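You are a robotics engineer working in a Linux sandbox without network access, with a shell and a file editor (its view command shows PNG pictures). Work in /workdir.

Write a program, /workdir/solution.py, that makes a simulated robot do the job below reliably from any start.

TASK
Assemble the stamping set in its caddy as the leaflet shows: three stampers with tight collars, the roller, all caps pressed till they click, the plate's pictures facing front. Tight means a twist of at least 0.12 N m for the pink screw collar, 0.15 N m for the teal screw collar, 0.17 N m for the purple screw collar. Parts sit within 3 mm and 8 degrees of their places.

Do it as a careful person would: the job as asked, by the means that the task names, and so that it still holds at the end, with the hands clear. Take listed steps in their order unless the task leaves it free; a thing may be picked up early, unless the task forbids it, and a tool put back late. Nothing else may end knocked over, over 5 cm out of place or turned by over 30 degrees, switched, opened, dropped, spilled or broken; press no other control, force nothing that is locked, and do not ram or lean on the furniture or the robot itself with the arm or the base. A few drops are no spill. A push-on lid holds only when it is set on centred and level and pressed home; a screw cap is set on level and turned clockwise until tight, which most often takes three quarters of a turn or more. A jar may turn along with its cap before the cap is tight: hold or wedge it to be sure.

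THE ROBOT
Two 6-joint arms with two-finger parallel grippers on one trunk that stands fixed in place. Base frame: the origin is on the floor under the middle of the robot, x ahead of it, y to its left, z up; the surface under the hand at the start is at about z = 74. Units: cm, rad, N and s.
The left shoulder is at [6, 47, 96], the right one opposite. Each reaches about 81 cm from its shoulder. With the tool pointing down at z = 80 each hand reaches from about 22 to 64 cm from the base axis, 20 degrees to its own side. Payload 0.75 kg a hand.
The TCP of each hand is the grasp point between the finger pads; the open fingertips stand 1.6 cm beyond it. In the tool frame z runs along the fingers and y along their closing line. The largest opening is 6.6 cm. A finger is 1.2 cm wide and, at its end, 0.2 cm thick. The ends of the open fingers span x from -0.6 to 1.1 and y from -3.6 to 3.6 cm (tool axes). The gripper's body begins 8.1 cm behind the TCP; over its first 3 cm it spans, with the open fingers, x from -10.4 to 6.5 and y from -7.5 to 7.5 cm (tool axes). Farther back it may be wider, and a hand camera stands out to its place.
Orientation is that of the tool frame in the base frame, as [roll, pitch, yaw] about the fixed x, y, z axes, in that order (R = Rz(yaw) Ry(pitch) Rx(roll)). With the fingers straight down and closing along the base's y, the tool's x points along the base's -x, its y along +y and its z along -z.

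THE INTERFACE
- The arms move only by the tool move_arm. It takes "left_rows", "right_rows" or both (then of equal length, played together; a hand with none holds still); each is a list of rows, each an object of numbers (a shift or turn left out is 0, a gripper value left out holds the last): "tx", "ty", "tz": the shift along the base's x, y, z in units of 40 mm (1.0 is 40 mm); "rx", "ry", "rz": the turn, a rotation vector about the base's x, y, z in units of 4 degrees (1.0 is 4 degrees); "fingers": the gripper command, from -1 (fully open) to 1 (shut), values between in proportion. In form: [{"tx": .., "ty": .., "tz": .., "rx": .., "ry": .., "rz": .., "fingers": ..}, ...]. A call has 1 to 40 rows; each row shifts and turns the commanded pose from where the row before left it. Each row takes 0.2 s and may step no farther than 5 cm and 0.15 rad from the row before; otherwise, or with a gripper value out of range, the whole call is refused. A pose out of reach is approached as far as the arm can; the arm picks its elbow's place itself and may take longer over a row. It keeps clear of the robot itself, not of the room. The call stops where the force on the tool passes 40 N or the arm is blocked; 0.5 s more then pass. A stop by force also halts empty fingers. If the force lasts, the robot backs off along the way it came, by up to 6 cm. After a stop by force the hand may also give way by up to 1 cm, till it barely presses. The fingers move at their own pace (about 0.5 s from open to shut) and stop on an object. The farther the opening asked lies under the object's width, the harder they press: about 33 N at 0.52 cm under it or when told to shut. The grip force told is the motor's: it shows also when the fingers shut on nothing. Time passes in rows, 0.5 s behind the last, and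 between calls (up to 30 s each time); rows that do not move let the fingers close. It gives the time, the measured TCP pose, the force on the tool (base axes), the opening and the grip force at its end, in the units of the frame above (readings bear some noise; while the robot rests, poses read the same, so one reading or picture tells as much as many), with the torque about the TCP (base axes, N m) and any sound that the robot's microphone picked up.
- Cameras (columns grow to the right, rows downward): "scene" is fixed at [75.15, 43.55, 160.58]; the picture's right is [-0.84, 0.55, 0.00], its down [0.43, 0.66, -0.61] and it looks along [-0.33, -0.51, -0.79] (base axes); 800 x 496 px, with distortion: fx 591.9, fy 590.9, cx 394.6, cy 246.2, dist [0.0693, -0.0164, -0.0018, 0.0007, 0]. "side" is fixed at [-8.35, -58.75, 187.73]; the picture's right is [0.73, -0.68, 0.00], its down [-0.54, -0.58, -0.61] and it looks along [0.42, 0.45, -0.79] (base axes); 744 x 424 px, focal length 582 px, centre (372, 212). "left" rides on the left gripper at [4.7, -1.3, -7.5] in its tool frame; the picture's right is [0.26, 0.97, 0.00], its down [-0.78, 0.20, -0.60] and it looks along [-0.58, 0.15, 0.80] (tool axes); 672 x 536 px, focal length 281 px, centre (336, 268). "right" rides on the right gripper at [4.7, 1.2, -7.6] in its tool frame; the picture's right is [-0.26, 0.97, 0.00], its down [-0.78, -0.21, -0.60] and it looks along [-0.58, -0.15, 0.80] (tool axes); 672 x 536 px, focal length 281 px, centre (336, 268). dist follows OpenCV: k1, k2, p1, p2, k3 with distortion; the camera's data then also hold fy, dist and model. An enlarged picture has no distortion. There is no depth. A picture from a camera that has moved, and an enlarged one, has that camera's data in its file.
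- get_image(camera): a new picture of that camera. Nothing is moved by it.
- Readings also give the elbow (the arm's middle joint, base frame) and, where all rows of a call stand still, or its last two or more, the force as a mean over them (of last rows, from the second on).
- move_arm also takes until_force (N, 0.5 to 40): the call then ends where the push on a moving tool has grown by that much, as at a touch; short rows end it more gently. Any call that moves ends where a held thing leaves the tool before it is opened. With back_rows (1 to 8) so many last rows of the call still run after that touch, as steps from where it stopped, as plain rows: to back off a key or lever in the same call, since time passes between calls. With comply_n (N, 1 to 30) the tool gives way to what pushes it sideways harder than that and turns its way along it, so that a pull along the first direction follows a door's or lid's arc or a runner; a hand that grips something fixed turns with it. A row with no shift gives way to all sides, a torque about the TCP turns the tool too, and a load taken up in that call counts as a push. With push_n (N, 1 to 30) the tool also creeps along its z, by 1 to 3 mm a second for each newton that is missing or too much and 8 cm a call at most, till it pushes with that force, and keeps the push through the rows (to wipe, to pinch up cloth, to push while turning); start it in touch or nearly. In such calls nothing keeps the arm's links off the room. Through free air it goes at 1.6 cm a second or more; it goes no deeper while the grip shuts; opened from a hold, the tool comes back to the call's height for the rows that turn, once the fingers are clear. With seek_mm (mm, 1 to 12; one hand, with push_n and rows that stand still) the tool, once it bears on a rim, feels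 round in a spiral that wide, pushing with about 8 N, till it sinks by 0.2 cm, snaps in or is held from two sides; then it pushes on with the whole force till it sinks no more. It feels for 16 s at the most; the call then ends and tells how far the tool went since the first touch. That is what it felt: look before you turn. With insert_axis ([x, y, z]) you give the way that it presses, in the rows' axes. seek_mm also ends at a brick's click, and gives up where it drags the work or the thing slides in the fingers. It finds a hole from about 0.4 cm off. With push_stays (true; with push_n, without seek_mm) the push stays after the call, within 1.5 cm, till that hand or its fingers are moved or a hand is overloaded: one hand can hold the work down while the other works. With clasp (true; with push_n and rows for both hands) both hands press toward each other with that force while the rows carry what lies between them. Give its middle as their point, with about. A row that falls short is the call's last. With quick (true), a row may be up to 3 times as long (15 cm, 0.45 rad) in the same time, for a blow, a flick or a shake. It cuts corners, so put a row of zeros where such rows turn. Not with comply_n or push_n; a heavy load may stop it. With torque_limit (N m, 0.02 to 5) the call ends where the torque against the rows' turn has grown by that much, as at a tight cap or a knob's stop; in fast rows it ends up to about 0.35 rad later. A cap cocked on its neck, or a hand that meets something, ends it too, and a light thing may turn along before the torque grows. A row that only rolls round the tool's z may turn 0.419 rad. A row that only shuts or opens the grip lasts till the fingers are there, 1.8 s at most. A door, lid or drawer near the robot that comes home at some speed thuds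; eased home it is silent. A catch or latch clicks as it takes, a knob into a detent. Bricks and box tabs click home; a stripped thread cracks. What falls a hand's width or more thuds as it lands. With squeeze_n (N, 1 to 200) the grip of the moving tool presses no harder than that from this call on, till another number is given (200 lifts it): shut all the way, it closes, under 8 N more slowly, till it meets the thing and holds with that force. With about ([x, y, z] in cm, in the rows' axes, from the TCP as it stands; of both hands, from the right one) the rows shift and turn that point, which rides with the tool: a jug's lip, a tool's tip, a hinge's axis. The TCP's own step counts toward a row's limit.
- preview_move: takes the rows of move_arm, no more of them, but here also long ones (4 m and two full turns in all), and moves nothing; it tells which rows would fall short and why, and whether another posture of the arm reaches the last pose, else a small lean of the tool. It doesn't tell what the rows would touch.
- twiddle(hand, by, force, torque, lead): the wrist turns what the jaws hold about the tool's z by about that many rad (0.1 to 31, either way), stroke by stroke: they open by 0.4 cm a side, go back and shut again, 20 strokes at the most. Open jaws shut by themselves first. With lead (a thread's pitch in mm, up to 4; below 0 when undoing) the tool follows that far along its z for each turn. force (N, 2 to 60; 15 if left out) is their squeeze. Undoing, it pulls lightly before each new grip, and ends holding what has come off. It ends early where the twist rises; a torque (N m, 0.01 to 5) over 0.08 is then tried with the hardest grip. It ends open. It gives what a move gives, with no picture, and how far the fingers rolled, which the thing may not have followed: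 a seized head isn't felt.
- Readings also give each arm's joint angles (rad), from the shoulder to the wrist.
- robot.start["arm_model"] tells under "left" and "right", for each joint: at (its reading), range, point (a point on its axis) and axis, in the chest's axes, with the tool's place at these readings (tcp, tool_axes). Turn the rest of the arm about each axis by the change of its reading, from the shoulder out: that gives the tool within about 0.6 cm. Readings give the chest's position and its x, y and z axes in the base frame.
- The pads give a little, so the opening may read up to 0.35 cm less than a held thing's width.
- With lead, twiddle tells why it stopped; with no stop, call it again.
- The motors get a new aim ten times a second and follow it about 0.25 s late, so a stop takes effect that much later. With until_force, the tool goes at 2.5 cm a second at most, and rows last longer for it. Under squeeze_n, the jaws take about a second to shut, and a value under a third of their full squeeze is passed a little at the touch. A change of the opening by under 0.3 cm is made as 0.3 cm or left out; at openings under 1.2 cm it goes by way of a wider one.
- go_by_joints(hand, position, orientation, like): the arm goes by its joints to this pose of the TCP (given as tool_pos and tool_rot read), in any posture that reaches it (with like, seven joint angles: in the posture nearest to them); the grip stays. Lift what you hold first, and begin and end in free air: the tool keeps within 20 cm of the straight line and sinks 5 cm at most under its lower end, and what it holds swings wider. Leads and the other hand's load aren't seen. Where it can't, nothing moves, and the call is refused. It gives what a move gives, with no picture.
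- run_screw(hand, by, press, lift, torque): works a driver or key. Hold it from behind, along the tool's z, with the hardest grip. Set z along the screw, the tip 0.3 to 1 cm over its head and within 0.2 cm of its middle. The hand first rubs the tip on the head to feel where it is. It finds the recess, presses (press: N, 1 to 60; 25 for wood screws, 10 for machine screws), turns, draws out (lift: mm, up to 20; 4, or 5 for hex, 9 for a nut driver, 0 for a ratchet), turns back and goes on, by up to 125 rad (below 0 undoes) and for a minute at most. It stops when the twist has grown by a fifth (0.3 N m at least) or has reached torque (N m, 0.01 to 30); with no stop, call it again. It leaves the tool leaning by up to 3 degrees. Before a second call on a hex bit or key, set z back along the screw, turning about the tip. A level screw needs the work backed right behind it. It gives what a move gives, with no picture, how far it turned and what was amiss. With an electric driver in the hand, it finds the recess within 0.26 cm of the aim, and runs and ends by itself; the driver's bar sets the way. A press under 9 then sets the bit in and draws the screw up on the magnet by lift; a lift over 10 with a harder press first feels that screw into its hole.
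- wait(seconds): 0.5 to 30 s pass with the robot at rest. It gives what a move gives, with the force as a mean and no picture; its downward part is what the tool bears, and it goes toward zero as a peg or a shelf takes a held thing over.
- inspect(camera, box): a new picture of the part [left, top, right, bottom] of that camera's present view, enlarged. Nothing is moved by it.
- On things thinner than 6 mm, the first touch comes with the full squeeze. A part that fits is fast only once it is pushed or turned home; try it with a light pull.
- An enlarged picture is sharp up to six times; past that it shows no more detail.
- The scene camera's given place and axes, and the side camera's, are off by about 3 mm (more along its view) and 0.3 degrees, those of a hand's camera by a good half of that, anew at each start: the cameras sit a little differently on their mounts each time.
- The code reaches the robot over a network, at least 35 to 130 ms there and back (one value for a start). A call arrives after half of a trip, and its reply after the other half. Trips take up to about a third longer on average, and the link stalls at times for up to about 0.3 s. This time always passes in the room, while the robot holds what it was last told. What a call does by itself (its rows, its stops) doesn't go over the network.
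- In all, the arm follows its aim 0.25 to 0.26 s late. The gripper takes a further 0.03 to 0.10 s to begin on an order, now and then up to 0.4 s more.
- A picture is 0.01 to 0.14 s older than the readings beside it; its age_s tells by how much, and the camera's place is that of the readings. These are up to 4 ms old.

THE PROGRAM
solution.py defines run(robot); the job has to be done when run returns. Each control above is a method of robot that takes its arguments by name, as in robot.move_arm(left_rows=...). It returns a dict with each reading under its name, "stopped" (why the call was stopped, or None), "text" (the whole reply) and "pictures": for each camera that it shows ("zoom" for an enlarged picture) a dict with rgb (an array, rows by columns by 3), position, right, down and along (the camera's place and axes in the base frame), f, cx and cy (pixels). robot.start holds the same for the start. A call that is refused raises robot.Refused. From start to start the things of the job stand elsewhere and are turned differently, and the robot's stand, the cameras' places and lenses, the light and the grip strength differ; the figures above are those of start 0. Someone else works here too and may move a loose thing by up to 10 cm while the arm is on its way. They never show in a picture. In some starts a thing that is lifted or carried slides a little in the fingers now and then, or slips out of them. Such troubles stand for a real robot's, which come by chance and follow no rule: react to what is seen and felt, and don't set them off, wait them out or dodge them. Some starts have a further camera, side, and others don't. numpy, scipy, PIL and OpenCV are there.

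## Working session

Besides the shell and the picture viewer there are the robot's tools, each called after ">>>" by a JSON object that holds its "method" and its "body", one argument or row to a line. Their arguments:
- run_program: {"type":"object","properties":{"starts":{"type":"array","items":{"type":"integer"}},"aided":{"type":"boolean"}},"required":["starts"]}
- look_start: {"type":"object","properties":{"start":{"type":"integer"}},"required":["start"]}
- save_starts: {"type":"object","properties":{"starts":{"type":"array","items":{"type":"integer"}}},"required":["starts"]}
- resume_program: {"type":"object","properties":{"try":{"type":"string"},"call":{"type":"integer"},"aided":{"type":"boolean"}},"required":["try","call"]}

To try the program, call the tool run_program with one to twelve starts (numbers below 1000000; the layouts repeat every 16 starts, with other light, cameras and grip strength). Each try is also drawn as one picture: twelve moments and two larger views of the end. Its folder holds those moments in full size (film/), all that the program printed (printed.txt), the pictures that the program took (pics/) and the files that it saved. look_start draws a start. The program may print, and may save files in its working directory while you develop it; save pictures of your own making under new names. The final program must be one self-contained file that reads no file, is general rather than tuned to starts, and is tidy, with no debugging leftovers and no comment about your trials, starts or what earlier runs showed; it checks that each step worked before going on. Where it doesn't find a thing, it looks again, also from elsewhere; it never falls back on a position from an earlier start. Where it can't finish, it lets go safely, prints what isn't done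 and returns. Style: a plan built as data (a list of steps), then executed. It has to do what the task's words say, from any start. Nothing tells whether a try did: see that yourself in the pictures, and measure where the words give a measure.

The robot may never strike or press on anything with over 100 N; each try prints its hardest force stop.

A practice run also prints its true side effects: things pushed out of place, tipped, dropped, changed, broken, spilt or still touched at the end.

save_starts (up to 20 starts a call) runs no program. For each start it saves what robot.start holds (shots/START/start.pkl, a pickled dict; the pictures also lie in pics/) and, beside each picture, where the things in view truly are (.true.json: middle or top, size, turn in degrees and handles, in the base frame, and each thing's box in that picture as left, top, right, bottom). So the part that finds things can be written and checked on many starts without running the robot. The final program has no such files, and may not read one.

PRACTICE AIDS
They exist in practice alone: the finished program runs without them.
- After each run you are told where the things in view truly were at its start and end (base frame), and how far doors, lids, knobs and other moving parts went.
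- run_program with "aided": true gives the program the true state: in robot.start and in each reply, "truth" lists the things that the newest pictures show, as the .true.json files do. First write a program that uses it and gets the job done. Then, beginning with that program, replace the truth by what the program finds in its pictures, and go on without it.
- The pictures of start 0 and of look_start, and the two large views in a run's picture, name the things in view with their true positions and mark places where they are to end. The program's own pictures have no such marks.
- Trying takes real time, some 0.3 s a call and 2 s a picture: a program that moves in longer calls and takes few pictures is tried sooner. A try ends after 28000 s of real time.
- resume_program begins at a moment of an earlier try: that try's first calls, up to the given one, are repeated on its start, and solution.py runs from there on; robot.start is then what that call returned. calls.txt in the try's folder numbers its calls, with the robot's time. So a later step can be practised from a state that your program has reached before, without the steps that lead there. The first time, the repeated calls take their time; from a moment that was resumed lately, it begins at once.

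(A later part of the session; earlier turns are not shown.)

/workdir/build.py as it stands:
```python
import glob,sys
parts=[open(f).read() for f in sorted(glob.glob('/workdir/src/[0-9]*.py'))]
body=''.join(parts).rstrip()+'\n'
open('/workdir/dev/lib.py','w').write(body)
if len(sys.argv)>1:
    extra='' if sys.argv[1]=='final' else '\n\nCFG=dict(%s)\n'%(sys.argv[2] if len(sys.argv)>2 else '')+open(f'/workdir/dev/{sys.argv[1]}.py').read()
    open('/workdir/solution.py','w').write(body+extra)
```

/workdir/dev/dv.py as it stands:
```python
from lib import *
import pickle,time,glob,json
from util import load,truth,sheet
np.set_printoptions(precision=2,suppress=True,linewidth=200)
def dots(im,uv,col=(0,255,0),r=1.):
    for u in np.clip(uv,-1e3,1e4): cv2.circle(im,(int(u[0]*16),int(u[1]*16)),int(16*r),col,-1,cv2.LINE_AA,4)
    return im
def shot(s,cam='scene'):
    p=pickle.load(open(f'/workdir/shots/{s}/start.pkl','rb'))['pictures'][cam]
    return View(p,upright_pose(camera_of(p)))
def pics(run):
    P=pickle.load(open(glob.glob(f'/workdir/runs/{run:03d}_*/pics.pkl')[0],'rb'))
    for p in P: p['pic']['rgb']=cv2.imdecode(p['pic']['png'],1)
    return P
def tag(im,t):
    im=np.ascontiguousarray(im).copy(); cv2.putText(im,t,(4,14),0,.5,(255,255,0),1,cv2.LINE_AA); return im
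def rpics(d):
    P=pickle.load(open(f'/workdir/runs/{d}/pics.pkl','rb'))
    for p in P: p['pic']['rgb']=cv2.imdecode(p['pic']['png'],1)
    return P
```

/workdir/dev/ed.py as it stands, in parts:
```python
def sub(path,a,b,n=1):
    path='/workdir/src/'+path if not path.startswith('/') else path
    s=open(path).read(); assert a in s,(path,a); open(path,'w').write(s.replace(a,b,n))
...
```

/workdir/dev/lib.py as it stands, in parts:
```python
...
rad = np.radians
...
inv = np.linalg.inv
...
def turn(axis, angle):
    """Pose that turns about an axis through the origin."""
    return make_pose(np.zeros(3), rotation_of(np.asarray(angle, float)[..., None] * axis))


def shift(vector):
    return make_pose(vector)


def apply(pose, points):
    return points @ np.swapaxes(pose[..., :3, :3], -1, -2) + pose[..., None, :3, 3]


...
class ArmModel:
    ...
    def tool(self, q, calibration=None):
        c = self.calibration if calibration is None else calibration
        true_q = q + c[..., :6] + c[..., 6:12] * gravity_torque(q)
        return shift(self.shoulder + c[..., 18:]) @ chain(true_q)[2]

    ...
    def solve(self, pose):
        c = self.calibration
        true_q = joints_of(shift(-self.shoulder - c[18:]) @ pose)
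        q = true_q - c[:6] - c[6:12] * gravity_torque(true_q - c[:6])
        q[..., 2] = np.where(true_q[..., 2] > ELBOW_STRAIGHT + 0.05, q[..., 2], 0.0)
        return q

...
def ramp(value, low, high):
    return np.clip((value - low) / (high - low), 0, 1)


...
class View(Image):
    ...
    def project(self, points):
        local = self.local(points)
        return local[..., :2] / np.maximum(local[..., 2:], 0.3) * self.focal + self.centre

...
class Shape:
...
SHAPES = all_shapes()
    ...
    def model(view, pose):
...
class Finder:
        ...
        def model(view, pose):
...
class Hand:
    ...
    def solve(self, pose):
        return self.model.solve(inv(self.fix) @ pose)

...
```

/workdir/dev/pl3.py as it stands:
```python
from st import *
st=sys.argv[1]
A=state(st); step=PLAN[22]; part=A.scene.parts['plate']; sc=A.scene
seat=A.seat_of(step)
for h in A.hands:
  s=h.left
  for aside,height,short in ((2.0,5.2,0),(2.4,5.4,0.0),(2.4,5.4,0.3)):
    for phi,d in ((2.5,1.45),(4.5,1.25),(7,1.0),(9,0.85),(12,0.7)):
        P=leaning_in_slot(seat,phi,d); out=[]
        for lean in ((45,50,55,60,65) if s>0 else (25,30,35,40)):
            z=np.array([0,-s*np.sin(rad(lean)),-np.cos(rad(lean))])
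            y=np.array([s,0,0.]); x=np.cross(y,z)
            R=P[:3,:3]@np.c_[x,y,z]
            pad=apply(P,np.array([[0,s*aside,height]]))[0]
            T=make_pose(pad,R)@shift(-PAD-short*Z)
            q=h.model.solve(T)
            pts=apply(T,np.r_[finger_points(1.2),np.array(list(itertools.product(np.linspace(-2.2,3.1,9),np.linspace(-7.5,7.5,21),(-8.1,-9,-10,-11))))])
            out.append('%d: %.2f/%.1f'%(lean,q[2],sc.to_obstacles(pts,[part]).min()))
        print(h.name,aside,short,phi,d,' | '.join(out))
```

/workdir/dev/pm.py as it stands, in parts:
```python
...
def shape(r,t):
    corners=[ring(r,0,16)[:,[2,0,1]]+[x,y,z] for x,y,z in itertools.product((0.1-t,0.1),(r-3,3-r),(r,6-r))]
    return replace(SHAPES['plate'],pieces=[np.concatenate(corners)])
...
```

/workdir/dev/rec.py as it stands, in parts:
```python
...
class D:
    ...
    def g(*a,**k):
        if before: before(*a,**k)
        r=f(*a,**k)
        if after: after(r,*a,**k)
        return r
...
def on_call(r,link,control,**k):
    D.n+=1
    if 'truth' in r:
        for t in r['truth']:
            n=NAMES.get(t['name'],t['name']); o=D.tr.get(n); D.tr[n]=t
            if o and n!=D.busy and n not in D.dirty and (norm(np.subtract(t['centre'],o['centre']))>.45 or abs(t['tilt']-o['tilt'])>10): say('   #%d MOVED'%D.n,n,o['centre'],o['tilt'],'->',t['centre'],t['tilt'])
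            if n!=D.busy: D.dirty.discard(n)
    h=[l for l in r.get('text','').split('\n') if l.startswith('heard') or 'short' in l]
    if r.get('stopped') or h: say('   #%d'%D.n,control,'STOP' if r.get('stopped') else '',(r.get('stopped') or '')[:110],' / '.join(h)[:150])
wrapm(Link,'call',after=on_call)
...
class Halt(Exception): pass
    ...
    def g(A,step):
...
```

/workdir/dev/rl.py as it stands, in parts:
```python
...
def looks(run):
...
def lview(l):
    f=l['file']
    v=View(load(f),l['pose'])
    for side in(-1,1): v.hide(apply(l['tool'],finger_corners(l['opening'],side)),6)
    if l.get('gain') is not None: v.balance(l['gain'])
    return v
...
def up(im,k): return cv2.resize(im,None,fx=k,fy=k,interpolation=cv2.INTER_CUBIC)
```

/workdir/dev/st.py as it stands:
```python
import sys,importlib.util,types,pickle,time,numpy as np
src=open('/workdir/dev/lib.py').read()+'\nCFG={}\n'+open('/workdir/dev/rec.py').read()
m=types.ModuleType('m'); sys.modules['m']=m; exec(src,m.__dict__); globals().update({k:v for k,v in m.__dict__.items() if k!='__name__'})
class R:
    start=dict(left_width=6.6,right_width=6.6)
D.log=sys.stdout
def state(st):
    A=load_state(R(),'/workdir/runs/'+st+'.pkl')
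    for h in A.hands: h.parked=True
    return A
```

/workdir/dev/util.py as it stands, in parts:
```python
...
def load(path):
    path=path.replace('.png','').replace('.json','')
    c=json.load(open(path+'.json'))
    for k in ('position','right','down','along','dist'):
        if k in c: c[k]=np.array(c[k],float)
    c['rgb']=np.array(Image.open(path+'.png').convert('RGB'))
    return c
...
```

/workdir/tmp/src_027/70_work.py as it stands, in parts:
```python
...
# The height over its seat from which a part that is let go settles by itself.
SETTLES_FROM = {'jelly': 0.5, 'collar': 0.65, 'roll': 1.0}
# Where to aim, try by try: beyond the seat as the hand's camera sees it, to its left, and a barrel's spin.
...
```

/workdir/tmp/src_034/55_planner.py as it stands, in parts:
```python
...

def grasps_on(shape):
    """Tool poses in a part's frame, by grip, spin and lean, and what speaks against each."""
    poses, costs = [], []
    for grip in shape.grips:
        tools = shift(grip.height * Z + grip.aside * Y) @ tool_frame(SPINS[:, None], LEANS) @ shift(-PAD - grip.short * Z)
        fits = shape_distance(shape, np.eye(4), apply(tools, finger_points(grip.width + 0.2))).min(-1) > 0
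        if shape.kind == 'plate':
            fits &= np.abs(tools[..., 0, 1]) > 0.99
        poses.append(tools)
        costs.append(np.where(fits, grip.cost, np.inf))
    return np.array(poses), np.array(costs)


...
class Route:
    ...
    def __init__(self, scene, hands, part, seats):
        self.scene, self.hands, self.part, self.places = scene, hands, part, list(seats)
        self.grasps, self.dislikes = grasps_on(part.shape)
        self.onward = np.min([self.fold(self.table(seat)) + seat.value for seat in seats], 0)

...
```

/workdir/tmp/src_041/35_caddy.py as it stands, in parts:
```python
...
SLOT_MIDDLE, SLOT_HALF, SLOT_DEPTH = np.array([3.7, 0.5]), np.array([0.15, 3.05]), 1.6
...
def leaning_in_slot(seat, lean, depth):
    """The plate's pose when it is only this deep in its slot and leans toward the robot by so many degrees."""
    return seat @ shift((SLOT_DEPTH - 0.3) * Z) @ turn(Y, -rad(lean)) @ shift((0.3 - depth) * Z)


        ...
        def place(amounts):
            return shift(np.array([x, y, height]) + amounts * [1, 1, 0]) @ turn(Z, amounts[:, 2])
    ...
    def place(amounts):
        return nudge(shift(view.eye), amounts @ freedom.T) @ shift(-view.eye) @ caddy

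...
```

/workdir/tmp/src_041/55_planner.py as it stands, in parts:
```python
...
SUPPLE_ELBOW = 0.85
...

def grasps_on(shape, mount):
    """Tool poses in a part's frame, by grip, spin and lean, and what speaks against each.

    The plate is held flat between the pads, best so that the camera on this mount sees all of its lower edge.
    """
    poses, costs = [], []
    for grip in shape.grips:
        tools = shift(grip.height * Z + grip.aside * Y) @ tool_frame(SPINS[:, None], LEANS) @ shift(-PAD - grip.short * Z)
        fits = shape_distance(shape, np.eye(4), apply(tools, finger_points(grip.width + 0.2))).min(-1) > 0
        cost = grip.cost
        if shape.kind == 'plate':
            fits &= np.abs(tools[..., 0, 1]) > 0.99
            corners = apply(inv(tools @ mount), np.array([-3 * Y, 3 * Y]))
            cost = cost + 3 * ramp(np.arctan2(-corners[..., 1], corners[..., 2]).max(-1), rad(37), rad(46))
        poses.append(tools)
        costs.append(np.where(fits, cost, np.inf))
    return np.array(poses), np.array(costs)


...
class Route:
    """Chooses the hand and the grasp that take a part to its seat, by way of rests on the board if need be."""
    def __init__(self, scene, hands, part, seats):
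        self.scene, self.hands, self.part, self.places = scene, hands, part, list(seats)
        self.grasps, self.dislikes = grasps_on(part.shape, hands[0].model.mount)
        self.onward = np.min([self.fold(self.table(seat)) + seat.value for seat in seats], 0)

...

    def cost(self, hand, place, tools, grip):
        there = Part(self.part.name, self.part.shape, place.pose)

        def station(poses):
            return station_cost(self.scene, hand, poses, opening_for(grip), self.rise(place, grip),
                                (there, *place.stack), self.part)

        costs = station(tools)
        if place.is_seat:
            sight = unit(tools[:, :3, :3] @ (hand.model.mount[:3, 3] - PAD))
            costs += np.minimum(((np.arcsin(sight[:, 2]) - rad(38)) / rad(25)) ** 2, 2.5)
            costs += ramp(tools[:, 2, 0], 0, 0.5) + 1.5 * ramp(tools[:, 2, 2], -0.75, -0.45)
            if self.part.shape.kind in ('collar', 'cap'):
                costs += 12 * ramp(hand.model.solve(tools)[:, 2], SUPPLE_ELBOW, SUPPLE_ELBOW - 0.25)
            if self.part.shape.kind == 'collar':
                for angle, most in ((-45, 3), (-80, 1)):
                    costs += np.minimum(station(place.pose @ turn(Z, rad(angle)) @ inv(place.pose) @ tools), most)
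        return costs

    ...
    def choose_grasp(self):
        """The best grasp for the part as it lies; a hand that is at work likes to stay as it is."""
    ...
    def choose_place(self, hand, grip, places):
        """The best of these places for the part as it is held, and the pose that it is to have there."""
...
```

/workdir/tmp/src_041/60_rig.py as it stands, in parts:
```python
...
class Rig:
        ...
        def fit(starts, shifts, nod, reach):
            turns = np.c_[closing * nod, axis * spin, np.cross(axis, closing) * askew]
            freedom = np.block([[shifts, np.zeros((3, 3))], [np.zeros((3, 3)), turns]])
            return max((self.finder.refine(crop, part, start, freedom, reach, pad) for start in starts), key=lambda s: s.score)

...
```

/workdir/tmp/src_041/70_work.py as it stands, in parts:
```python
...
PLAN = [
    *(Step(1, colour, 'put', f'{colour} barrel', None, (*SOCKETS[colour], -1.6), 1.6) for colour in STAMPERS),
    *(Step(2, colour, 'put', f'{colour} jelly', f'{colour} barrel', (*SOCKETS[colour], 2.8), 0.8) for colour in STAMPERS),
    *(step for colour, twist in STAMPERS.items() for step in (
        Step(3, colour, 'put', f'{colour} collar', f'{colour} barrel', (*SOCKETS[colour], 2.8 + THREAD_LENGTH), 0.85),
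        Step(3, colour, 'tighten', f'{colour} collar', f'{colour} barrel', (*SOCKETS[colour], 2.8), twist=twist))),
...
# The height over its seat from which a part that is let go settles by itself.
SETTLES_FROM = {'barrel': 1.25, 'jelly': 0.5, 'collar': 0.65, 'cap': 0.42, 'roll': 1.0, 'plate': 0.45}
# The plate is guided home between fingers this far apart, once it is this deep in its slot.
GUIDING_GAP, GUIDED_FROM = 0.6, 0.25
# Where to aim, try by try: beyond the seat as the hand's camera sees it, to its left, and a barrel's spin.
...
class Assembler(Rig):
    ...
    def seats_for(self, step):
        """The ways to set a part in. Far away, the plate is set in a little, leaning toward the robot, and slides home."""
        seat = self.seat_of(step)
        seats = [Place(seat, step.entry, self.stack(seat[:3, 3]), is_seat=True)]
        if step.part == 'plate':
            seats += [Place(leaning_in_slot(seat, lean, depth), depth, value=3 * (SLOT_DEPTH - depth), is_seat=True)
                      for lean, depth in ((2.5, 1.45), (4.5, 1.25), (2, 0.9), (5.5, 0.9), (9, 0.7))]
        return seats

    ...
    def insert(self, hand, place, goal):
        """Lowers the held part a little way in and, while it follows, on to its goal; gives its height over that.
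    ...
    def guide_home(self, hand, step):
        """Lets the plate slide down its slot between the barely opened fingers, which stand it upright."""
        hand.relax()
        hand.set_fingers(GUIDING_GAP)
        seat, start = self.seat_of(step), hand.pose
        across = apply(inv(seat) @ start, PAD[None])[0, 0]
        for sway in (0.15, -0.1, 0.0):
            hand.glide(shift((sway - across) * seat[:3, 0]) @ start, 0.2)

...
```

```bash
cd /workdir/dev; python - <<'E'
import pickle
s=pickle.load(open('/workdir/shots/0/start.pkl','rb'))
print(s['arm_model']['left']['range'])
E
sed -i "s|'%d: %.2f/%.1f'%(lean,q\[2\],|'%d: %.2f %.2f/%.1f'%(lean,q[1],q[2],|; s/(45,50,55,60,65)/(40,45,50,55,60)/; s/((2.0,5.2,0),(2.4,5.4,0.0),(2.4,5.4,0.3))/((2.0,5.2,0),(2.4,5.4,0.3))/" pl3.py; python pl3.py 041_start123/state22_1347
```

```text
[[-3.05433, 3.05433], [-1.81514, 1.22173], [0.0, 0.0], [0.03491, 3.10669], [-3.05433, 3.05433], [-1.8326, 2.19911], [-3.05433, 3.05433]]
left 2.0 0 2.5 1.45 40: 1.36 0.00/1.4 | 45: 1.26 0.44/1.1 | 50: 1.21 0.57/0.9 | 55: 1.20 0.65/0.6 | 60: 1.20 0.70/-0.1
left 2.0 0 4.5 1.25 40: 1.25 0.41/1.3 | 45: 1.19 0.57/0.9 | 50: 1.17 0.66/0.7 | 55: 1.16 0.72/0.6 | 60: 1.17 0.76/-0.1
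left 2.0 0 7 1.0 40: 1.16 0.58/1.1 | 45: 1.13 0.68/0.8 | 50: 1.12 0.75/0.5 | 55: 1.12 0.80/0.4 | 60: 1.13 0.83/-0.1
left 2.0 0 9 0.85 40: 1.11 0.67/0.9 | 45: 1.09 0.76/0.6 | 50: 1.09 0.81/0.3 | 55: 1.09 0.85/0.3 | 60: 1.11 0.88/-0.1
left 2.0 0 12 0.7 40: 1.06 0.79/0.5 | 45: 1.05 0.85/0.5 | 50: 1.05 0.90/0.1 | 55: 1.06 0.93/0.0 | 60: 1.08 0.94/-0.1
left 2.4 0.3 2.5 1.45 40: 1.30 0.31/1.6 | 45: 1.21 0.52/1.0 | 50: 1.18 0.63/0.7 | 55: 1.17 0.70/0.6 | 60: 1.17 0.74/0.6
left 2.4 0.3 4.5 1.25 40: 1.20 0.50/1.4 | 45: 1.16 0.63/1.0 | 50: 1.14 0.71/0.5 | 55: 1.14 0.76/0.4 | 60: 1.14 0.80/0.4
left 2.4 0.3 7 1.0 40: 1.13 0.64/1.2 | 45: 1.10 0.73/0.9 | 50: 1.09 0.79/0.4 | 55: 1.10 0.84/0.1 | 60: 1.11 0.87/0.2
left 2.4 0.3 9 0.85 40: 1.08 0.73/1.0 | 45: 1.07 0.80/0.9 | 50: 1.06 0.85/0.3 | 55: 1.07 0.89/-0.1 | 60: 1.08 0.91/-0.0
left 2.4 0.3 12 0.7 40: 1.03 0.83/0.6 | 45: 1.02 0.89/0.6 | 50: 1.02 0.94/0.3 | 55: 1.03 0.96/-0.3 | 60: 1.05 0.98/-0.3
right 2.0 0 2.5 1.45 25: 1.30 0.00/1.1 | 30: 1.20 0.42/0.5 | 35: 1.13 0.60/-0.0 | 40: 1.09 0.72/-0.5
right 2.0 0 4.5 1.25 25: 1.24 0.31/1.0 | 30: 1.13 0.57/0.5 | 35: 1.08 0.70/-0.0 | 40: 1.05 0.79/-0.5
right 2.0 0 7 1.0 25: 1.12 0.55/0.8 | 30: 1.06 0.70/0.5 | 35: 1.03 0.80/-0.0 | 40: 1.01 0.87/-0.6
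right 2.0 0 9 0.85 25: 1.06 0.67/0.6 | 30: 1.02 0.78/0.5 | 35: 0.99 0.87/-0.0 | 40: 0.98 0.93/-0.6
right 2.0 0 12 0.7 25: 1.00 0.79/0.2 | 30: 0.97 0.89/0.2 | 35: 0.95 0.96/-0.0 | 40: 0.94 1.02/-0.6
right 2.4 0.3 2.5 1.45 25: 1.29 0.00/1.1 | 30: 1.16 0.50/0.3 | 35: 1.10 0.65/-0.3 | 40: 1.06 0.75/-0.5
right 2.4 0.3 4.5 1.25 25: 1.18 0.43/1.1 | 30: 1.09 0.62/0.3 | 35: 1.05 0.74/-0.3 | 40: 1.03 0.83/-0.5
right 2.4 0.3 7 1.0 25: 1.08 0.61/0.9 | 30: 1.03 0.74/0.4 | 35: 1.00 0.83/-0.2 | 40: 0.98 0.91/-0.5
right 2.4 0.3 9 0.85 25: 1.03 0.71/0.6 | 30: 0.99 0.82/0.3 | 35: 0.97 0.90/-0.3 | 40: 0.95 0.97/-0.5
right 2.4 0.3 12 0.7 25: 0.97 0.83/0.3 | 30: 0.94 0.92/0.3 | 35: 0.92 0.99/-0.3 | 40: 0.91 1.05/-0.5
```

```bash
cd /workdir; sed -n 15,100p src/46_find.py; sed -n 130,150p src/46_find.py; sed -n 232,285p src/60_rig.py
```

```text
    corners = cv2.convexHull(np.clip(view.project(points), -1e3, 1e4).astype(np.float32))
    return cv2.fillConvexPoly(mask, np.round(corners * 16).astype(np.int32), value, cv2.LINE_8, 4)


def silhouette(view, shape, pose):
    """The pixels in which a part shows its colour."""
    mask = np.zeros_like(view.clear)
    for piece in shape.pieces:
        fill(mask, view, apply(pose, piece), 1)
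    if shape.bore:
        ends = [fill(np.zeros_like(mask), view, apply(pose, ring(shape.bore, height)), 1) for height in (0.3, shape.height)]
        mask &= 1 - (ends[0] & ends[1])
    if shape.kind == 'plate' and apply(inv(pose), view.eye[None])[0, 0] < -0.1:
        face = (shape.points[shape.points[:, 0] < 0] - shape.middle) * [1, 0.97, 0.97] + shape.middle
        fill(mask, view, apply(pose, face), 0)
    return mask


def template(view, shape, pose):
    """Weights that give the mean inside a part's silhouette less the mean just round it.

    Of a clear jelly that stands upright, the flange's top and the dome show best and count most.
    """
    inside = silhouette(view, shape, pose)
    width = 2 * int(0.45 * view.fineness) + 1
    around = cv2.dilate(inside, cv2.getStructuringElement(cv2.MORPH_ELLIPSE, (width, width))) - inside
    if shape.kind == 'jelly' and pose[2, 2] > 0.9:
        for (height, radius, _), weight in zip(shape.rims, (3, 1, 3)):
            fill(inside, view, apply(pose, ring(radius, height)), weight)
    return (inside / max(inside.sum(), 1) - around / max(around.sum(), 1)).astype(np.float32)


def overlap(view, shape, pose, unlike):
    """How well a part's colour fills its silhouette and, where unlike things lie behind, ends there: 1 at best."""
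    weights, evidence = template(view, shape, pose) * view.clear, view.evidence(shape.colour)
    inside, around = np.maximum(weights, 0), np.maximum(-weights, 0) * unlike
    return (inside * evidence).sum() / max(inside.sum(), 0.4) - (around * evidence).sum() / max(around.sum(), 0.4)


def slide_to_match(view, shape, pose, reach):
    """Slides a part level, by up to reach, to where its silhouette matches best."""
    weights = template(view, shape, pose)
    left, top, width, height = cv2.boundingRect((weights != 0).astype(np.uint8))
    if not width:
        return Sighting(pose, -1.0)
    steps = int(reach * view.fineness)
    evidence = np.where(view.clear, view.evidence(shape.colour), np.float32(0.35))
    evidence = np.pad(evidence, steps)[top:top + height + 2 * steps, left:left + width + 2 * steps]
    scores = cv2.matchTemplate(evidence, weights[top:top + height, left:left + width], cv2.TM_CCORR)
    _, score, _, best = cv2.minMaxLoc(scores)
    middle = shape.middle_at(pose)
    return Sighting(shift(view.on_level(view.project(middle) + np.array(best) - steps, middle[2]) - middle) @ pose, score)


def fit_plate(view, shape, pose, freedom, pivot):
    """Fits the plate by its blue face and rim as a whole, since it is too thin to show two edges."""
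    def placed(amounts):
        return nudge(shift(pivot), freedom @ amounts) @ shift(-pivot) @ pose

    def blurred(image, width):
        return cv2.GaussianBlur(image * near, (0, 0), max(width * view.fineness, 0.7))

    def likeness(amounts, seen, width):
        drawn = blurred(silhouette(view, shape, placed(amounts)), width)
        return (drawn * seen).sum() ** 2 / ((drawn ** 2).sum() * (seen ** 2).sum() + 1.0)

    near = np.zeros_like(view.clear)
    view.hide(apply(pose, shape.points), 2.0 * view.fineness, near, 1)
    near = (near * view.clear).astype(np.float32)
    random, best, spread = np.random.default_rng(0), np.zeros(freedom.shape[1]), np.eye(freedom.shape[1])
    for width in (0.3, 0.25, 0.2, 0.15, 0.1, 0.08, 0.06, 0.06):
        seen = blurred(view.evidence(shape.colour), width)
        trials = np.r_[best[None], best + random.standard_normal((60, len(best))) @ spread.T]
        scores = np.array([likeness(amounts, seen, width) - 0.004 * amounts @ amounts for amounts in trials])
        elite = trials[np.argsort(-scores)[:10]]
        best, spread = elite[0], np.linalg.cholesky(np.cov(elite.T) + 0.004 * np.eye(len(best)))
    return Sighting(placed(best), scores.max(), scores.max())


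class Finder:
    """Measures the parts' poses in views of the scene."""

    def __init__(self, scene):
        self.scene = scene

    def window(self, view, part, point, half, fineness):
                if norm((other.middle - part.shape.middle_at(pose))[:2]) < 2:
                    shown &= shape_distance(other.shape, other.pose, rays).min(1) > 0.04
            beside = view.sample(unlike, view.project(edges.points) + 3 * edges.normals)
            style = np.where(beside, edges.style, CREASE)
            return Edges(edges.points[shown], edges.normals[shown], style[shown], edges.colour)
        return model

    def showing_plate(self, shape, pose):
        """The plate less what is sunk in a slot."""
        foot = pose[:3, 3]
        tops = [self.scene.fixture(box)[0][2, 3] + box[1][2] for box in (PLATE_HOLDER, CADDY_BOX)
                if self.scene.inset(box, foot) > 0 and pose[2, 2] > 0.9]
        sunk = np.clip(max(tops, default=foot[2]) - foot[2], 0, 2)
        return replace(shape, pieces=[np.maximum(shape.points, [-np.inf, -np.inf, sunk])])

    def refine(self, crop, part, pose, freedom, reach, pivot=None):
        """Fits a part that may be off the pose by reach cm, and scores the fit."""
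        shape = part.shape
        pivot = shape.middle_at(pose) if pivot is None else pivot
        if shape.kind == 'plate':
            return fit_plate(crop, self.showing_plate(shape, pose), pose, freedom, pivot)
    def measure_held(self, hand, view, grounded=False):
        """Measures how a part sits in the fingers; it may have slid, or nodded about the line between the pads."""
        part, tool = hand.part, hand.pose
        axis, closing, pad = part.pose[:3, 2], tool[:3, 1], apply(tool, PAD[None])[0]
        crop = self.finder.close_window(view, part, part.pose)
        spin = 0.0 if part.shape.kind != 'barrel' else 0.12 if grounded else 0.03
        askew = (0.04 if grounded else 0.012) + 0.3 * abs(axis @ closing)

        def nodded(angle):
            return shift(pad) @ turn(closing, angle) @ shift(-pad) @ part.pose

        def fit(starts, shifts, nod, reach):
            turns = np.c_[closing * nod, axis * spin, np.cross(axis, closing) * askew]
            freedom = np.block([[shifts, np.zeros((3, 3))], [np.zeros((3, 3)), turns]])
            return max((self.finder.refine(crop, part, start, freedom, reach, pad) for start in starts), key=lambda s: s.score)

        sliding = tool[:3, :3] * [0.3, 0.1, 0.3]
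        if grounded:
            sighting = fit([part.pose], np.diag([0.2, 0.2, 0.06]), 0.05, 0.45)
        else:
            sighting = fit([part.pose], tool[:3, :3] * 0.05, 0.025, 0.25)
        if spin and (grounded or hand.bumped):
            spun = fit(sighting.pose @ turn(Z, rad(np.array([-15, 15, 30]))), tool[:3, :3] * 0.1, 0.04, 0.3)
            sighting = spun if spun.score > sighting.score + 0.08 else sighting
        if grounded or sighting.score < hand.hold_score - 0.03:
            free = grounded or hand.bumped
            starts = nodded([0.0, -0.25, 0.25] if free and part.shape.kind != 'plate' else [0.0])
            slid = fit(starts, sliding, 0.12 if free else 0.05, 0.6)
            sighting = slid if slid.score > sighting.score + (0.05 if hand.bumped else 0.09) else sighting
        if not grounded and sighting.score < hand.hold_score - 0.15:
            falling = unit(closing * closing[2] - Z)
            starts = [shift(drop * falling) @ pose for drop in np.arange(0, 2.1, 0.4) for pose in nodded(np.arange(-4, 5) * 0.15)]
            unlike = self.finder.unlike(crop, part)
            slid = fit(sorted(starts, key=lambda pose: -overlap(crop, part.shape, pose, unlike))[:5], sliding, 0.08, 0.45)
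            sighting = slid if slid.score > sighting.score + 0.14 else sighting
        if sighting.score > 0.3:
            part.pose, hand.hold = sighting.pose, inv(tool) @ sighting.pose
        if grounded:
            hand.first_hold, hand.hold_score = hand.hold, 0.0
        hand.hold_score = max(sighting.score, hand.hold_score)
        hand.hold_in_doubt = sighting.score < 0.45 * hand.hold_score and sighting.support < 0.45
        return sighting
```

```bash
cd /workdir/dev; cat > pv.py <<'E'
from rl import *
import sys
ims=[]
for a in sys.argv[1:]:
    run,n=a.split(':'); L=looks(run); i=[k for k,l in enumerate(L) if l['n']==int(n)][0]; l=L[i]
    v=lview(l); sh=SHAPES['plate']
    nxt=L[i+1] if i+1<len(L) and L[i+1]['held'] else l
    pose=l['tool']@nxt['hold']
    px=v.project(apply(pose,sh.points)); lo=np.maximum(px.min(0)-40,0).astype(int); hi=(px.max(0)+40).astype(int)
    im=up(v.rgb,4)
    h=cv2.convexHull(((px+.5)*4-.5).astype(np.float32)).reshape(-1,2)
    cv2.polylines(im,[np.round(h*16).astype(np.int32)],True,(255,0,0),1,cv2.LINE_AA,4)
    im=im[lo[1]*4:hi[1]*4,lo[0]*4:hi[0]*4]
    ims.append(tag(np.ascontiguousarray(im),a))
H=max(i.shape[0] for i in ims)
cv2.imwrite('/workdir/tmp/a.png',np.hstack([np.pad(i,((0,H-i.shape[0]),(0,4),(0,0))) for i in ims])[...,::-1])
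E
python pv.py 041_start123:1390 041_start124:1435 041_start128:1348
```

```text
(no output)
```

View /workdir/tmp/a.png

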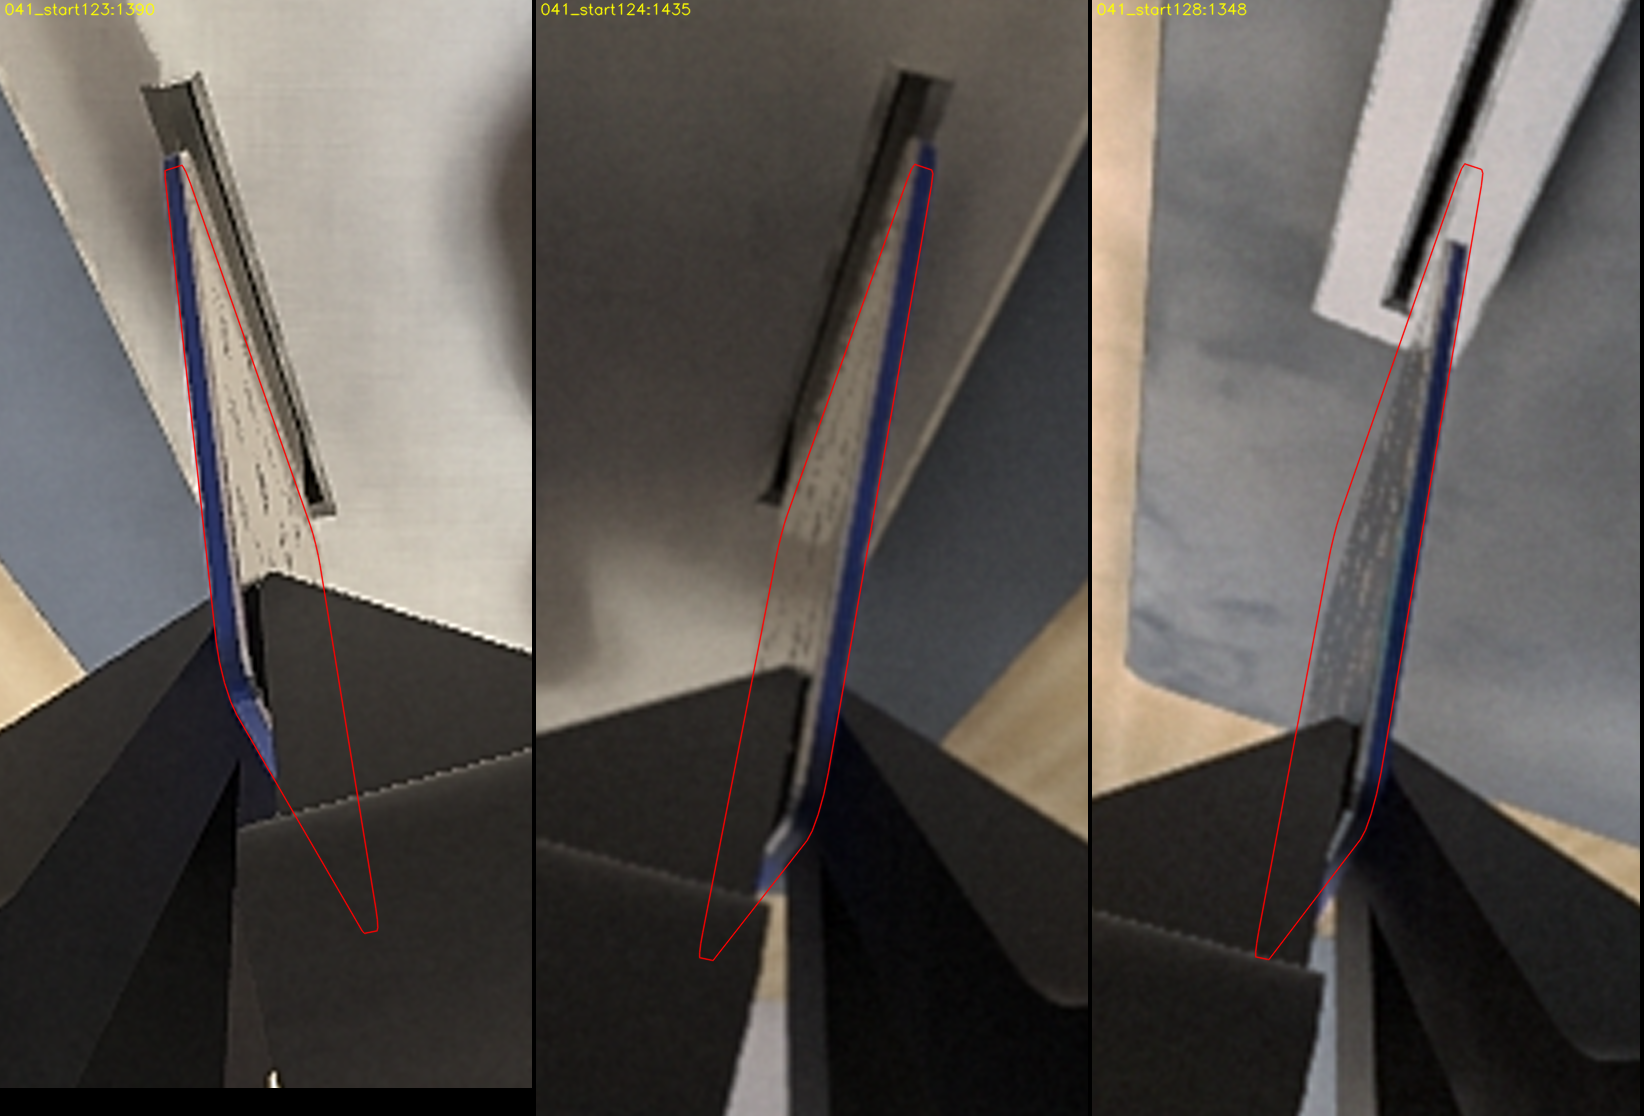

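```bash
cd /workdir; sed -n 1,118p src/60_rig.py; sed -n '1338,1343p' runs/041_start128/calls.txt; grep -h -A1 "#1341" runs/041_start128/log.txt | head -3; grep -n "class Trouble" -A6 src/*.py
```

```text
# ---------------------------------------------------------------- moving about and looking

# Views for a hand: the pad's place in the caddy's frame, and the tool's tilt, roll and swing in degrees.
# They are given for the left hand and mirrored for the right.
CALIBRATION_VIEWS = (((-12, 10, 20), 10, 0, 0), ((-6, 6, 14), 25, -40, 10), ((-8, 12, 13), 10, 50, 0),
                     ((-2, 2, 13), 35, 0, -20), ((-8, 16, 13), 0, -80, 0), ((-10, 0, 13), 20, 40, 0))
SEARCH_VIEWS = (((-8, 22, 24), 15, -30, 0), ((2, 24, 22), 35, 0, 0), ((-4, 34, 18), 10, 0, 0),
                ((-16, 24, 22), 0, 60, 0), ((-16, 2, 24), 10, 0, 0), ((0, 4, 18), 30, 0, 0))
# A hand parks this far from its shoulder and this high, swung inward by one of these angles.
PARKING_REACH, PARKING_HEIGHT, PARKING_ANGLES = 27.5, 104.0, (71, 20, 0)
TABLE_SPOTS = np.array(list(itertools.product(range(26, 70, 2), range(-44, 36, 2), [TABLE_HEIGHT + 2])))
FIXED_CAMERA_DOUBT = np.diag([0.4] * 3 + [0.006] * 3)


class Rig:
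    """The two hands and the cameras in the scene."""

    def __init__(self, robot):
        self.link = Link(robot)
        self.hands = [Hand(self.link, name) for name in ('left', 'right')]
        self.fixed_cameras = [name for name in ('scene', 'side') if name in robot.start['pictures']]
        self.scene, self.finder, self.fixed_poses, self.gains = None, None, {}, {}
        self.caddy_touched = False

    def prepare(self):
        """Finds the caddy, calibrates both arms on it and finds the parts."""
        caddy = self.search_caddy()
        self.scene = Scene(caddy)
        self.finder = Finder(self.scene)
        views = self.tour(CALIBRATION_VIEWS)
        if not all(hand.model.calibrated for hand in self.hands):
            views += self.tour(SEARCH_VIEWS + CALIBRATION_VIEWS)
        self.scene.leaflet = find_leaflet(views, caddy)
        self.survey(self.overview() + [views])

    def parking_poses(self, hand):
        """The poses in which a hand may park, first those that hide least of the table from the fixed cameras."""
        def hidden(pose):
            shares = []
            for picture in (self.link.robot.start['pictures'][camera] for camera in self.fixed_cameras):
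                view = View(picture, camera_of(picture))
                for hull in hand.hulls(hand.joints_for(pose)):
                    view.hide(hull, 1)
                shares.append(view.sample(1 - view.clear, view.project(TABLE_SPOTS)).mean())
            return round(10 * (shares[0] + sum(shares)))

        foot = np.r_[hand.model.shoulder[:2], PARKING_HEIGHT]
        azimuths = -hand.left * rad(PARKING_ANGLES)
        return sorted(shift(foot + PARKING_REACH * compass(azimuths)) @ tool_frame(azimuths, 0.0), key=hidden)

    def search_caddy(self):
        """Parks the hands so that a fixed camera sees the caddy, and gives its pose."""
        for hand in self.hands:
            hand.anchor()
            hand.set_fingers(FULL_OPENING)
        for poses in zip(*map(self.parking_poses, self.hands)):
            for hand, pose in zip(self.hands, poses):
                hand.follow([hand.joints_for(pose)])
                hand.parking, hand.parked = pose, True
            for camera in self.fixed_cameras:
                caddy = find_caddy(self.fixed_view(camera))
                if caddy is not None:
                    return caddy
        raise Trouble('the caddy is not to be seen')

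    def travel(self, hand, goal):
        """Goes by the joints to a pose, rising on the way as little as keeps the hand and its load clear."""
        for other in self.hands:
            if other is not hand:
                self.park(other)
        self.swing(hand, goal)

    def park(self, hand):
        if not hand.parked:
            self.swing(hand, hand.parking)
            hand.parked = True

    def swing(self, hand, goal):
        points, wanted = gripper_points(hand.opening), 4.5
        if hand.part:
            points, wanted = np.r_[points, apply(hand.hold, hand.part.shape.points[::3])], 2.0
        hand.fix, hand.trim = np.eye(4), 0.3 * hand.trim
        ends = np.array([hand.intent, hand.joints_for(goal)])
        for lift in np.arange(0, 0.5, 0.03):
            high = lifted(ends, lift)
            swept = apply(hand.model.tool(np.linspace(*high, 30)), points)
            if min(self.scene.to_obstacles(swept, [hand.part], wanted).min(), self.scene.over_ground(swept).min()) >= wanted:
                break
        for corner, speed in ((high[0], 2.0), (high[1], 3.0), (ends[1], 2.0)):
            if np.abs(corner - hand.intent).max() > 0.002:
                hand.follow([corner], speed)
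        hand.restate()

    def hide_arms(self, view, hands, margin):
        for hand in hands:
            for hull in hand.hulls(hand.q):
                view.hide(hull, margin)

    def balance(self, camera, view, may_learn=False):
        """Takes a camera's colour cast out of its view; the cast is learned from the caddy."""
        if may_learn and self.gains.get(camera) is None:
            self.gains[camera] = white_balance(view, self.scene.caddy)
        if self.gains.get(camera) is not None:
            view.balance(self.gains[camera])

    def fixed_view(self, camera):
        picture = self.link.picture(camera)
        view = View(picture, self.fixed_poses.get(camera, upright_pose(camera_of(picture))))
        self.hide_arms(view, self.hands, 1)
        return view

    def tiles(self, camera):
        """Enlarged views of the board and the table round it."""
        whole, tiles = self.fixed_view(camera), []
        if camera in self.fixed_poses:
            self.follow_caddy(whole, 0.02 * FIXED_CAMERA_DOUBT, 1.5)
            self.caddy_touched = False
        elif self.register(whole, FIXED_CAMERA_DOUBT, untouched=True, least=0.5):
1338 1971.9 s get_image
1339 1975.9 s move_arm
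1340 1975.9 s get_image
1341 1980.2 s move_arm
1342 1981.0 s go_by_joints
1343 1982.3 s move_arm
   #1341 move_arm STOP stopped in row 2 (left hand): the force on the tool passed its limit at 40 N (the readings are from after the  
  place rest [ 37.79 -11.48  74.79] up [ 0.07 -0.02  1.  ] v100.0 left tilt 44 az -94 camz -0.7 q [-0.91  0.89  1.18 -0.9   0.61  1.23]
src/10_geometry.py:93:class Trouble(Exception):
src/10_geometry.py-94-    """A step did not work out; the scene has to be looked at again."""
src/10_geometry.py-95-
src/10_geometry.py-96-
src/10_geometry.py-97-# A picture that makes no sense may also upset the fitting.
src/10_geometry.py-98-SETBACKS = (Trouble, ValueError, ArithmeticError, LookupError, cv2.error)
src/10_geometry.py-99-
```

```bash
cd /workdir; cp -r src tmp/src_044; cat > /tmp/e1.py <<'E'
import sys; sys.path.insert(0,'/workdir/dev')
from ed import *
sub('src/35_caddy.py',"return seat @ shift((SLOT_DEPTH - 0.3) * Z) @ turn(Y, -rad(lean)) @ shift((0.3 - depth) * Z)","return seat @ shift((SLOT_DEPTH - depth) * Z) @ turn(Y, -rad(lean))")
sub('src/55_planner.py','''def grasps_on(shape, mount):
    """Tool poses in a part's frame, by grip, spin and lean, and what speaks against each.

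    The plate is held flat between the pads, best so that the camera on this mount sees all of its lower edge.
    """''','''def grasps_on(shape):
    """Tool poses in a part's frame, by grip, spin and lean, and what speaks against each."""''')
sub('src/55_planner.py','''        cost = grip.cost
        if shape.kind == 'plate':
            fits &= np.abs(tools[..., 0, 1]) > 0.99
            corners = apply(inv(tools @ mount), np.array([-3 * Y, 3 * Y]))
            cost = cost + 3 * ramp(np.arctan2(-corners[..., 1], corners[..., 2]).max(-1), rad(37), rad(46))
        poses.append(tools)
        costs.append(np.where(fits, cost, np.inf))''','''        if shape.kind == 'plate':
            fits &= np.abs(tools[..., 0, 1]) > 0.99
        poses.append(tools)
        costs.append(np.where(fits, grip.cost, np.inf))''')
sub('src/55_planner.py',"grasps_on(part.shape, hands[0].model.mount)","grasps_on(part.shape)")
sub('src/55_planner.py','''    def cost(self, hand, place, tools, grip):
        there''','''    def cost(self, hand, place, tools, grip):
        """How bad these poses are. At a seat the camera should see well; of the plate, only the blue back shows well."""
        there''')
sub('src/55_planner.py','''        if place.is_seat:
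            sight''','''        if place.is_seat and self.part.shape.kind == 'plate':
            costs += 5 * ((inv(place.pose) @ tools @ hand.model.mount)[:, 0, 3] < 0)
            costs += 5 * ramp(hand.model.solve(tools)[:, 2], SUPPLE_ELBOW, SUPPLE_ELBOW - 0.25)
        elif place.is_seat:
            sight''')
sub('src/70_work.py',"((2.5, 1.45), (4.5, 1.25), (2, 0.9), (5.5, 0.9), (9, 0.7))","((2.5, 1.5), (5, 1.3), (7, 1.1), (8.5, 0.95))")
sub('src/70_work.py',"GUIDING_GAP, GUIDED_FROM = 0.6, 0.25","GUIDING_GAP, GUIDED_FROM = 0.6, 0.6")
sub('src/70_work.py',"for sway in (0.15, -0.1, 0.0):","for sway in (0.05, -0.15):")
sub('src/70_work.py',", 'roll': 1.0, 'plate': 0.45}",", 'roll': 1.0}")
sub('src/60_rig.py',"sighting = fit([part.pose], tool[:3, :3] * 0.05, 0.025, 0.25)","sighting = fit([part.pose], tool[:3, :3] * 0.05, 0.07 if part.shape.kind == 'plate' else 0.025, 0.25)")
sub('dev/rec.py',"(r.get('stopped') or '')[:110],","(r.get('stopped') or '')[:70],[(r[s+'_contact_force'],np.round(r[s+'_joint angles'],2)) for s in('left','right') if s+' hand' in (r.get('stopped') or '')] or '',")
E
python /tmp/e1.py; python build.py; cd dev; cat > pl4.py <<'E'
from st import *
import glob
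for st in sys.argv[1:]:
    f=sorted(glob.glob(f'/workdir/runs/{st}/state22_*.pkl'),key=lambda f:int(f[:-4].split('_')[-1]))[0]
    A=state(f[len('/workdir/runs/'):-4]); step=PLAN[22]; part=A.scene.parts['plate']
    print(st,f.split('_')[-1],A.scene.caddy[:2,3])
    r=Route(A.scene,A.hands,part,A.seats_for(step)); g=r.choose_grasp(); h=g.hand
    h.hold=inv(g.tool)@part.pose; p,goal=r.choose_place(h,g.grip,r.places); print('    aside',g.grip.aside,'entry',p.entry)
E
python pl4.py 041_start123 041_start124 041_start128 041_start130 041_start131 041_start138 040_start81 041_start134 041_start92 041_start140
```

```text
041_start123 1347.pkl [53.57 -1.29]
  grasp right tilt 30 az 90 camz -0.5 q [ 0.62  0.44  1.95  0.9   0.57 -1.63] h5.2  rise 2.6 6 0.2s
  place seat right tilt 30 az 82 camz -0.5 q [ 0.57  1.12  0.58  0.49  1.1  -1.15]
    aside -2.0 entry 1.25
041_start124 1387.pkl [53.56 -1.7 ]
  grasp left tilt 45 az -91 camz -0.7 q [-0.94  0.88  1.23 -0.91  0.56  1.28] h5.2  rise 2.6 6 0.2s
  place seat left tilt 45 az -85 camz -0.7 q [-0.59  1.12  0.7  -0.75  0.91  1.34]
    aside 2.0 entry 0.9
041_start128 1318.pkl [53.89 -2.1 ]
  grasp left tilt 45 az -90 camz -0.7 q [-0.93  0.86  1.27 -0.98  0.52  1.37] h5.2  rise 2.6 6 0.2s
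  place seat left tilt 45 az -87 camz -0.7 q [-0.56  1.17  0.61 -0.78  0.97  1.34]
    aside 2.0 entry 1.45
041_start130 1299.pkl [48.37 -7.27]
  grasp right tilt 15 az 95 camz -0.3 q [ 0.77  0.36  2.02  0.29  0.63 -1.05] h5.2  rise 2.6 6 0.2s
  place seat right tilt 15 az 89 camz -0.3 q [ 0.67  0.99  0.8   0.15  1.2  -0.91]
    aside -0.8 entry 1.6
041_start131 1192.pkl [53.65 -7.12]
  grasp right tilt 30 az 91 camz -0.5 q [ 0.53  0.4   2.06  0.9   0.58 -1.81] h5.2  rise 2.6 6 0.2s
  place seat right tilt 30 az 90 camz -0.5 q [ 0.51  1.04  0.77  0.52  1.09 -1.29]
    aside -2.0 entry 1.6
041_start138 1253.pkl [43.19 -2.73]
  grasp left tilt 23 az -95 camz -0.4 q [-1.14  0.84  1.15 -0.24  0.83  0.59] h5.2  rise 2.6 6 0.2s
  place seat left tilt 22 az -90 camz -0.4 q [-0.76  0.96  0.89 -0.3   1.06  0.96]
    aside 2.0 entry 1.6
040_start81 1295.pkl [48.81 -2.44]
  grasp left tilt 38 az -92 camz -0.6 q [-1.02  0.81  1.31 -0.71  0.54  1.02] h5.2  rise 2.6 6 0.2s
  place seat left tilt 37 az -90 camz -0.6 q [-0.64  1.03  0.85 -0.65  0.94  1.2 ]
    aside 2.0 entry 1.6
041_start134 1382.pkl [52.75 -1.34]
  grasp right tilt 31 az 94 camz -0.5 q [ 0.59  0.46  1.92  0.92  0.62 -1.59] h5.2  rise 2.6 6 0.2s
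  place seat right tilt 30 az 82 camz -0.5 q [ 0.57  1.11  0.61  0.52  1.07 -1.12]
    aside -2.0 entry 1.25
041_start92 1353.pkl [53.1  -1.85]
  grasp left tilt 45 az -91 camz -0.7 q [-0.94  0.88  1.24 -0.91  0.55  1.28] h5.2  rise 2.6 6 0.2s
  place seat left tilt 45 az -85 camz -0.7 q [-0.59  1.12  0.7  -0.75  0.91  1.34]
    aside 2.0 entry 0.9
041_start140 1338.pkl [53.54 -1.8 ]
  grasp left tilt 45 az -93 camz -0.7 q [-0.93  0.89  1.21 -0.92  0.6   1.27] h5.2  rise 2.6 6 0.2s
  place seat left tilt 45 az -85 camz -0.7 q [-0.59  1.12  0.7  -0.75  0.91  1.34]
    aside 2.0 entry 0.9Traceback (most recent call last):
  File "/tmp/e1.py", line 3, in <module>
    sub('src/35_caddy.py',"return seat @ shift((SLOT_DEPTH - 0.3) * Z) @ turn(Y, -rad(lean)) @ shift((0.3 - depth) * Z)","return seat @ shift((SLOT_DEPTH - depth) * Z) @ turn(Y, -rad(lean))")
    ~~~^^^^^^^^^^^^^^^^^^^^^^^^^^^^^^^^^^^^^^^^^^^^^^^^^^^^^^^^^^^^^^^^^^^^^^^^^^^^^^^^^^^^^^^^^^^^^^^^^^^^^^^^^^^^^^^^^^^^^^^^^^^^^^^^^^^^^^^^^^^^^^^^^^^^^^^^^^^^^^^^^^^^^^^^^^^^^^^^^^^^^^^^
  File "/workdir/dev/ed.py", line 3, in sub
    s=open(path).read(); assert a in s,(path,a); open(path,'w').write(s.replace(a,b,n))
      ~~~~^^^^^^
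FileNotFoundError: [Errno 2] No such file or directory: '/workdir/src/src/35_caddy.py'
```

```bash
cd /workdir; cat dev/ed.py; sed -i "s#sub('src/#sub('#; s#sub('dev/#sub('../dev/#" /tmp/e1.py; python /tmp/e1.py; python build.py; cd dev; python pl4.py 041_start123 041_start124 041_start128 041_start130 041_start131 041_start138 040_start81 041_start134 041_start92 041_start140
```

```text
def sub(path,a,b,n=1):
    path='/workdir/src/'+path if not path.startswith('/') else path
    s=open(path).read(); assert a in s,(path,a); open(path,'w').write(s.replace(a,b,n))
def between(path,a,b,new):
    path='/workdir/src/'+path if not path.startswith('/') else path
    s=open(path).read(); i=s.index(a); j=s.index(b,i) if b else len(s); open(path,'w').write(s[:i]+new+s[j:])
041_start123 1347.pkl [53.57 -1.29]
  grasp right tilt 30 az 90 camz 0.5 q [0.6  0.45 1.98 0.92 0.56 1.46] h5.2  rise 2.6 5 0.2s
  place seat right tilt 30 az 81 camz 0.5 q [0.57 1.08 0.68 0.51 1.04 1.95]
    aside -2.0 entry 1.3
041_start124 1387.pkl [53.56 -1.7 ]
  grasp left tilt 45 az -91 camz 0.7 q [-0.93  0.88  1.26 -0.95  0.55 -1.82] h5.2  rise 2.6 5 0.2s
  place seat left tilt 46 az -82 camz 0.7 q [-0.59  1.06  0.84 -0.79  0.81 -1.69]
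    aside 2.0 entry 0.95
041_start128 1318.pkl [53.89 -2.1 ]
  grasp left tilt 45 az -90 camz 0.7 q [-0.92  0.86  1.3  -1.02  0.51 -1.71] h5.2  rise 2.6 5 0.2s
  place seat left tilt 45 az -83 camz 0.7 q [-0.57  1.07  0.83 -0.83  0.83 -1.66]
    aside 2.0 entry 1.1
041_start130 1299.pkl [48.37 -7.27]
  grasp right tilt 23 az 93 camz 0.4 q [0.76 0.38 2.04 0.55 0.55 1.86] h5.2  rise 2.6 5 0.2s
  place seat right tilt 23 az 89 camz 0.4 q [0.66 0.98 0.85 0.28 1.09 2.15]
    aside 2.0 entry 1.6
041_start131 1192.pkl [53.65 -7.12]
  grasp right tilt 38 az 91 camz 0.6 q [0.49 0.43 2.1  1.2  0.61 1.02] h5.2  rise 2.6 5 0.2s
  place seat right tilt 37 az 90 camz 0.6 q [0.48 1.02 0.87 0.7  1.   1.7 ]
    aside -0.8 entry 1.6
041_start138 1253.pkl [43.19 -2.73]
  grasp right tilt 22 az 95 camz 0.4 q [0.94 0.4  2.02 0.53 0.52 2.07] h5.2  rise 2.6 5 0.2s
  place seat right tilt 22 az 90 camz 0.4 q [0.77 0.98 0.87 0.28 1.06 2.25]
    aside 2.0 entry 1.6
040_start81 1295.pkl [48.81 -2.44]
  grasp left tilt 38 az -92 camz 0.6 q [-1.02  0.81  1.35 -0.74  0.53 -2.07] h5.2  rise 2.6 5 0.2s
  place seat left tilt 37 az -90 camz 0.6 q [-0.63  1.02  0.89 -0.67  0.93 -1.91]
    aside 2.0 entry 1.6
041_start134 1382.pkl [52.75 -1.34]
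  grasp right tilt 31 az 94 camz 0.5 q [0.58 0.46 1.95 0.94 0.61 1.51] h5.2  rise 2.6 5 0.2s
  place seat right tilt 30 az 81 camz 0.5 q [0.56 1.07 0.71 0.54 1.02 1.99]
    aside -2.0 entry 1.3
041_start92 1353.pkl [53.1  -1.85]
  grasp left tilt 45 az -91 camz 0.7 q [-0.93  0.87  1.27 -0.95  0.54 -1.81] h5.2  rise 2.6 5 0.2s
  place seat left tilt 46 az -82 camz 0.7 q [-0.59  1.06  0.84 -0.79  0.82 -1.69]
    aside 2.0 entry 0.95
041_start140 1338.pkl [53.54 -1.8 ]
  grasp left tilt 45 az -93 camz 0.7 q [-0.92  0.89  1.24 -0.95  0.58 -1.82] h5.2  rise 2.6 5 0.2s
  place seat left tilt 46 az -82 camz 0.7 q [-0.59  1.06  0.84 -0.79  0.82 -1.69]
    aside 2.0 entry 0.95
```

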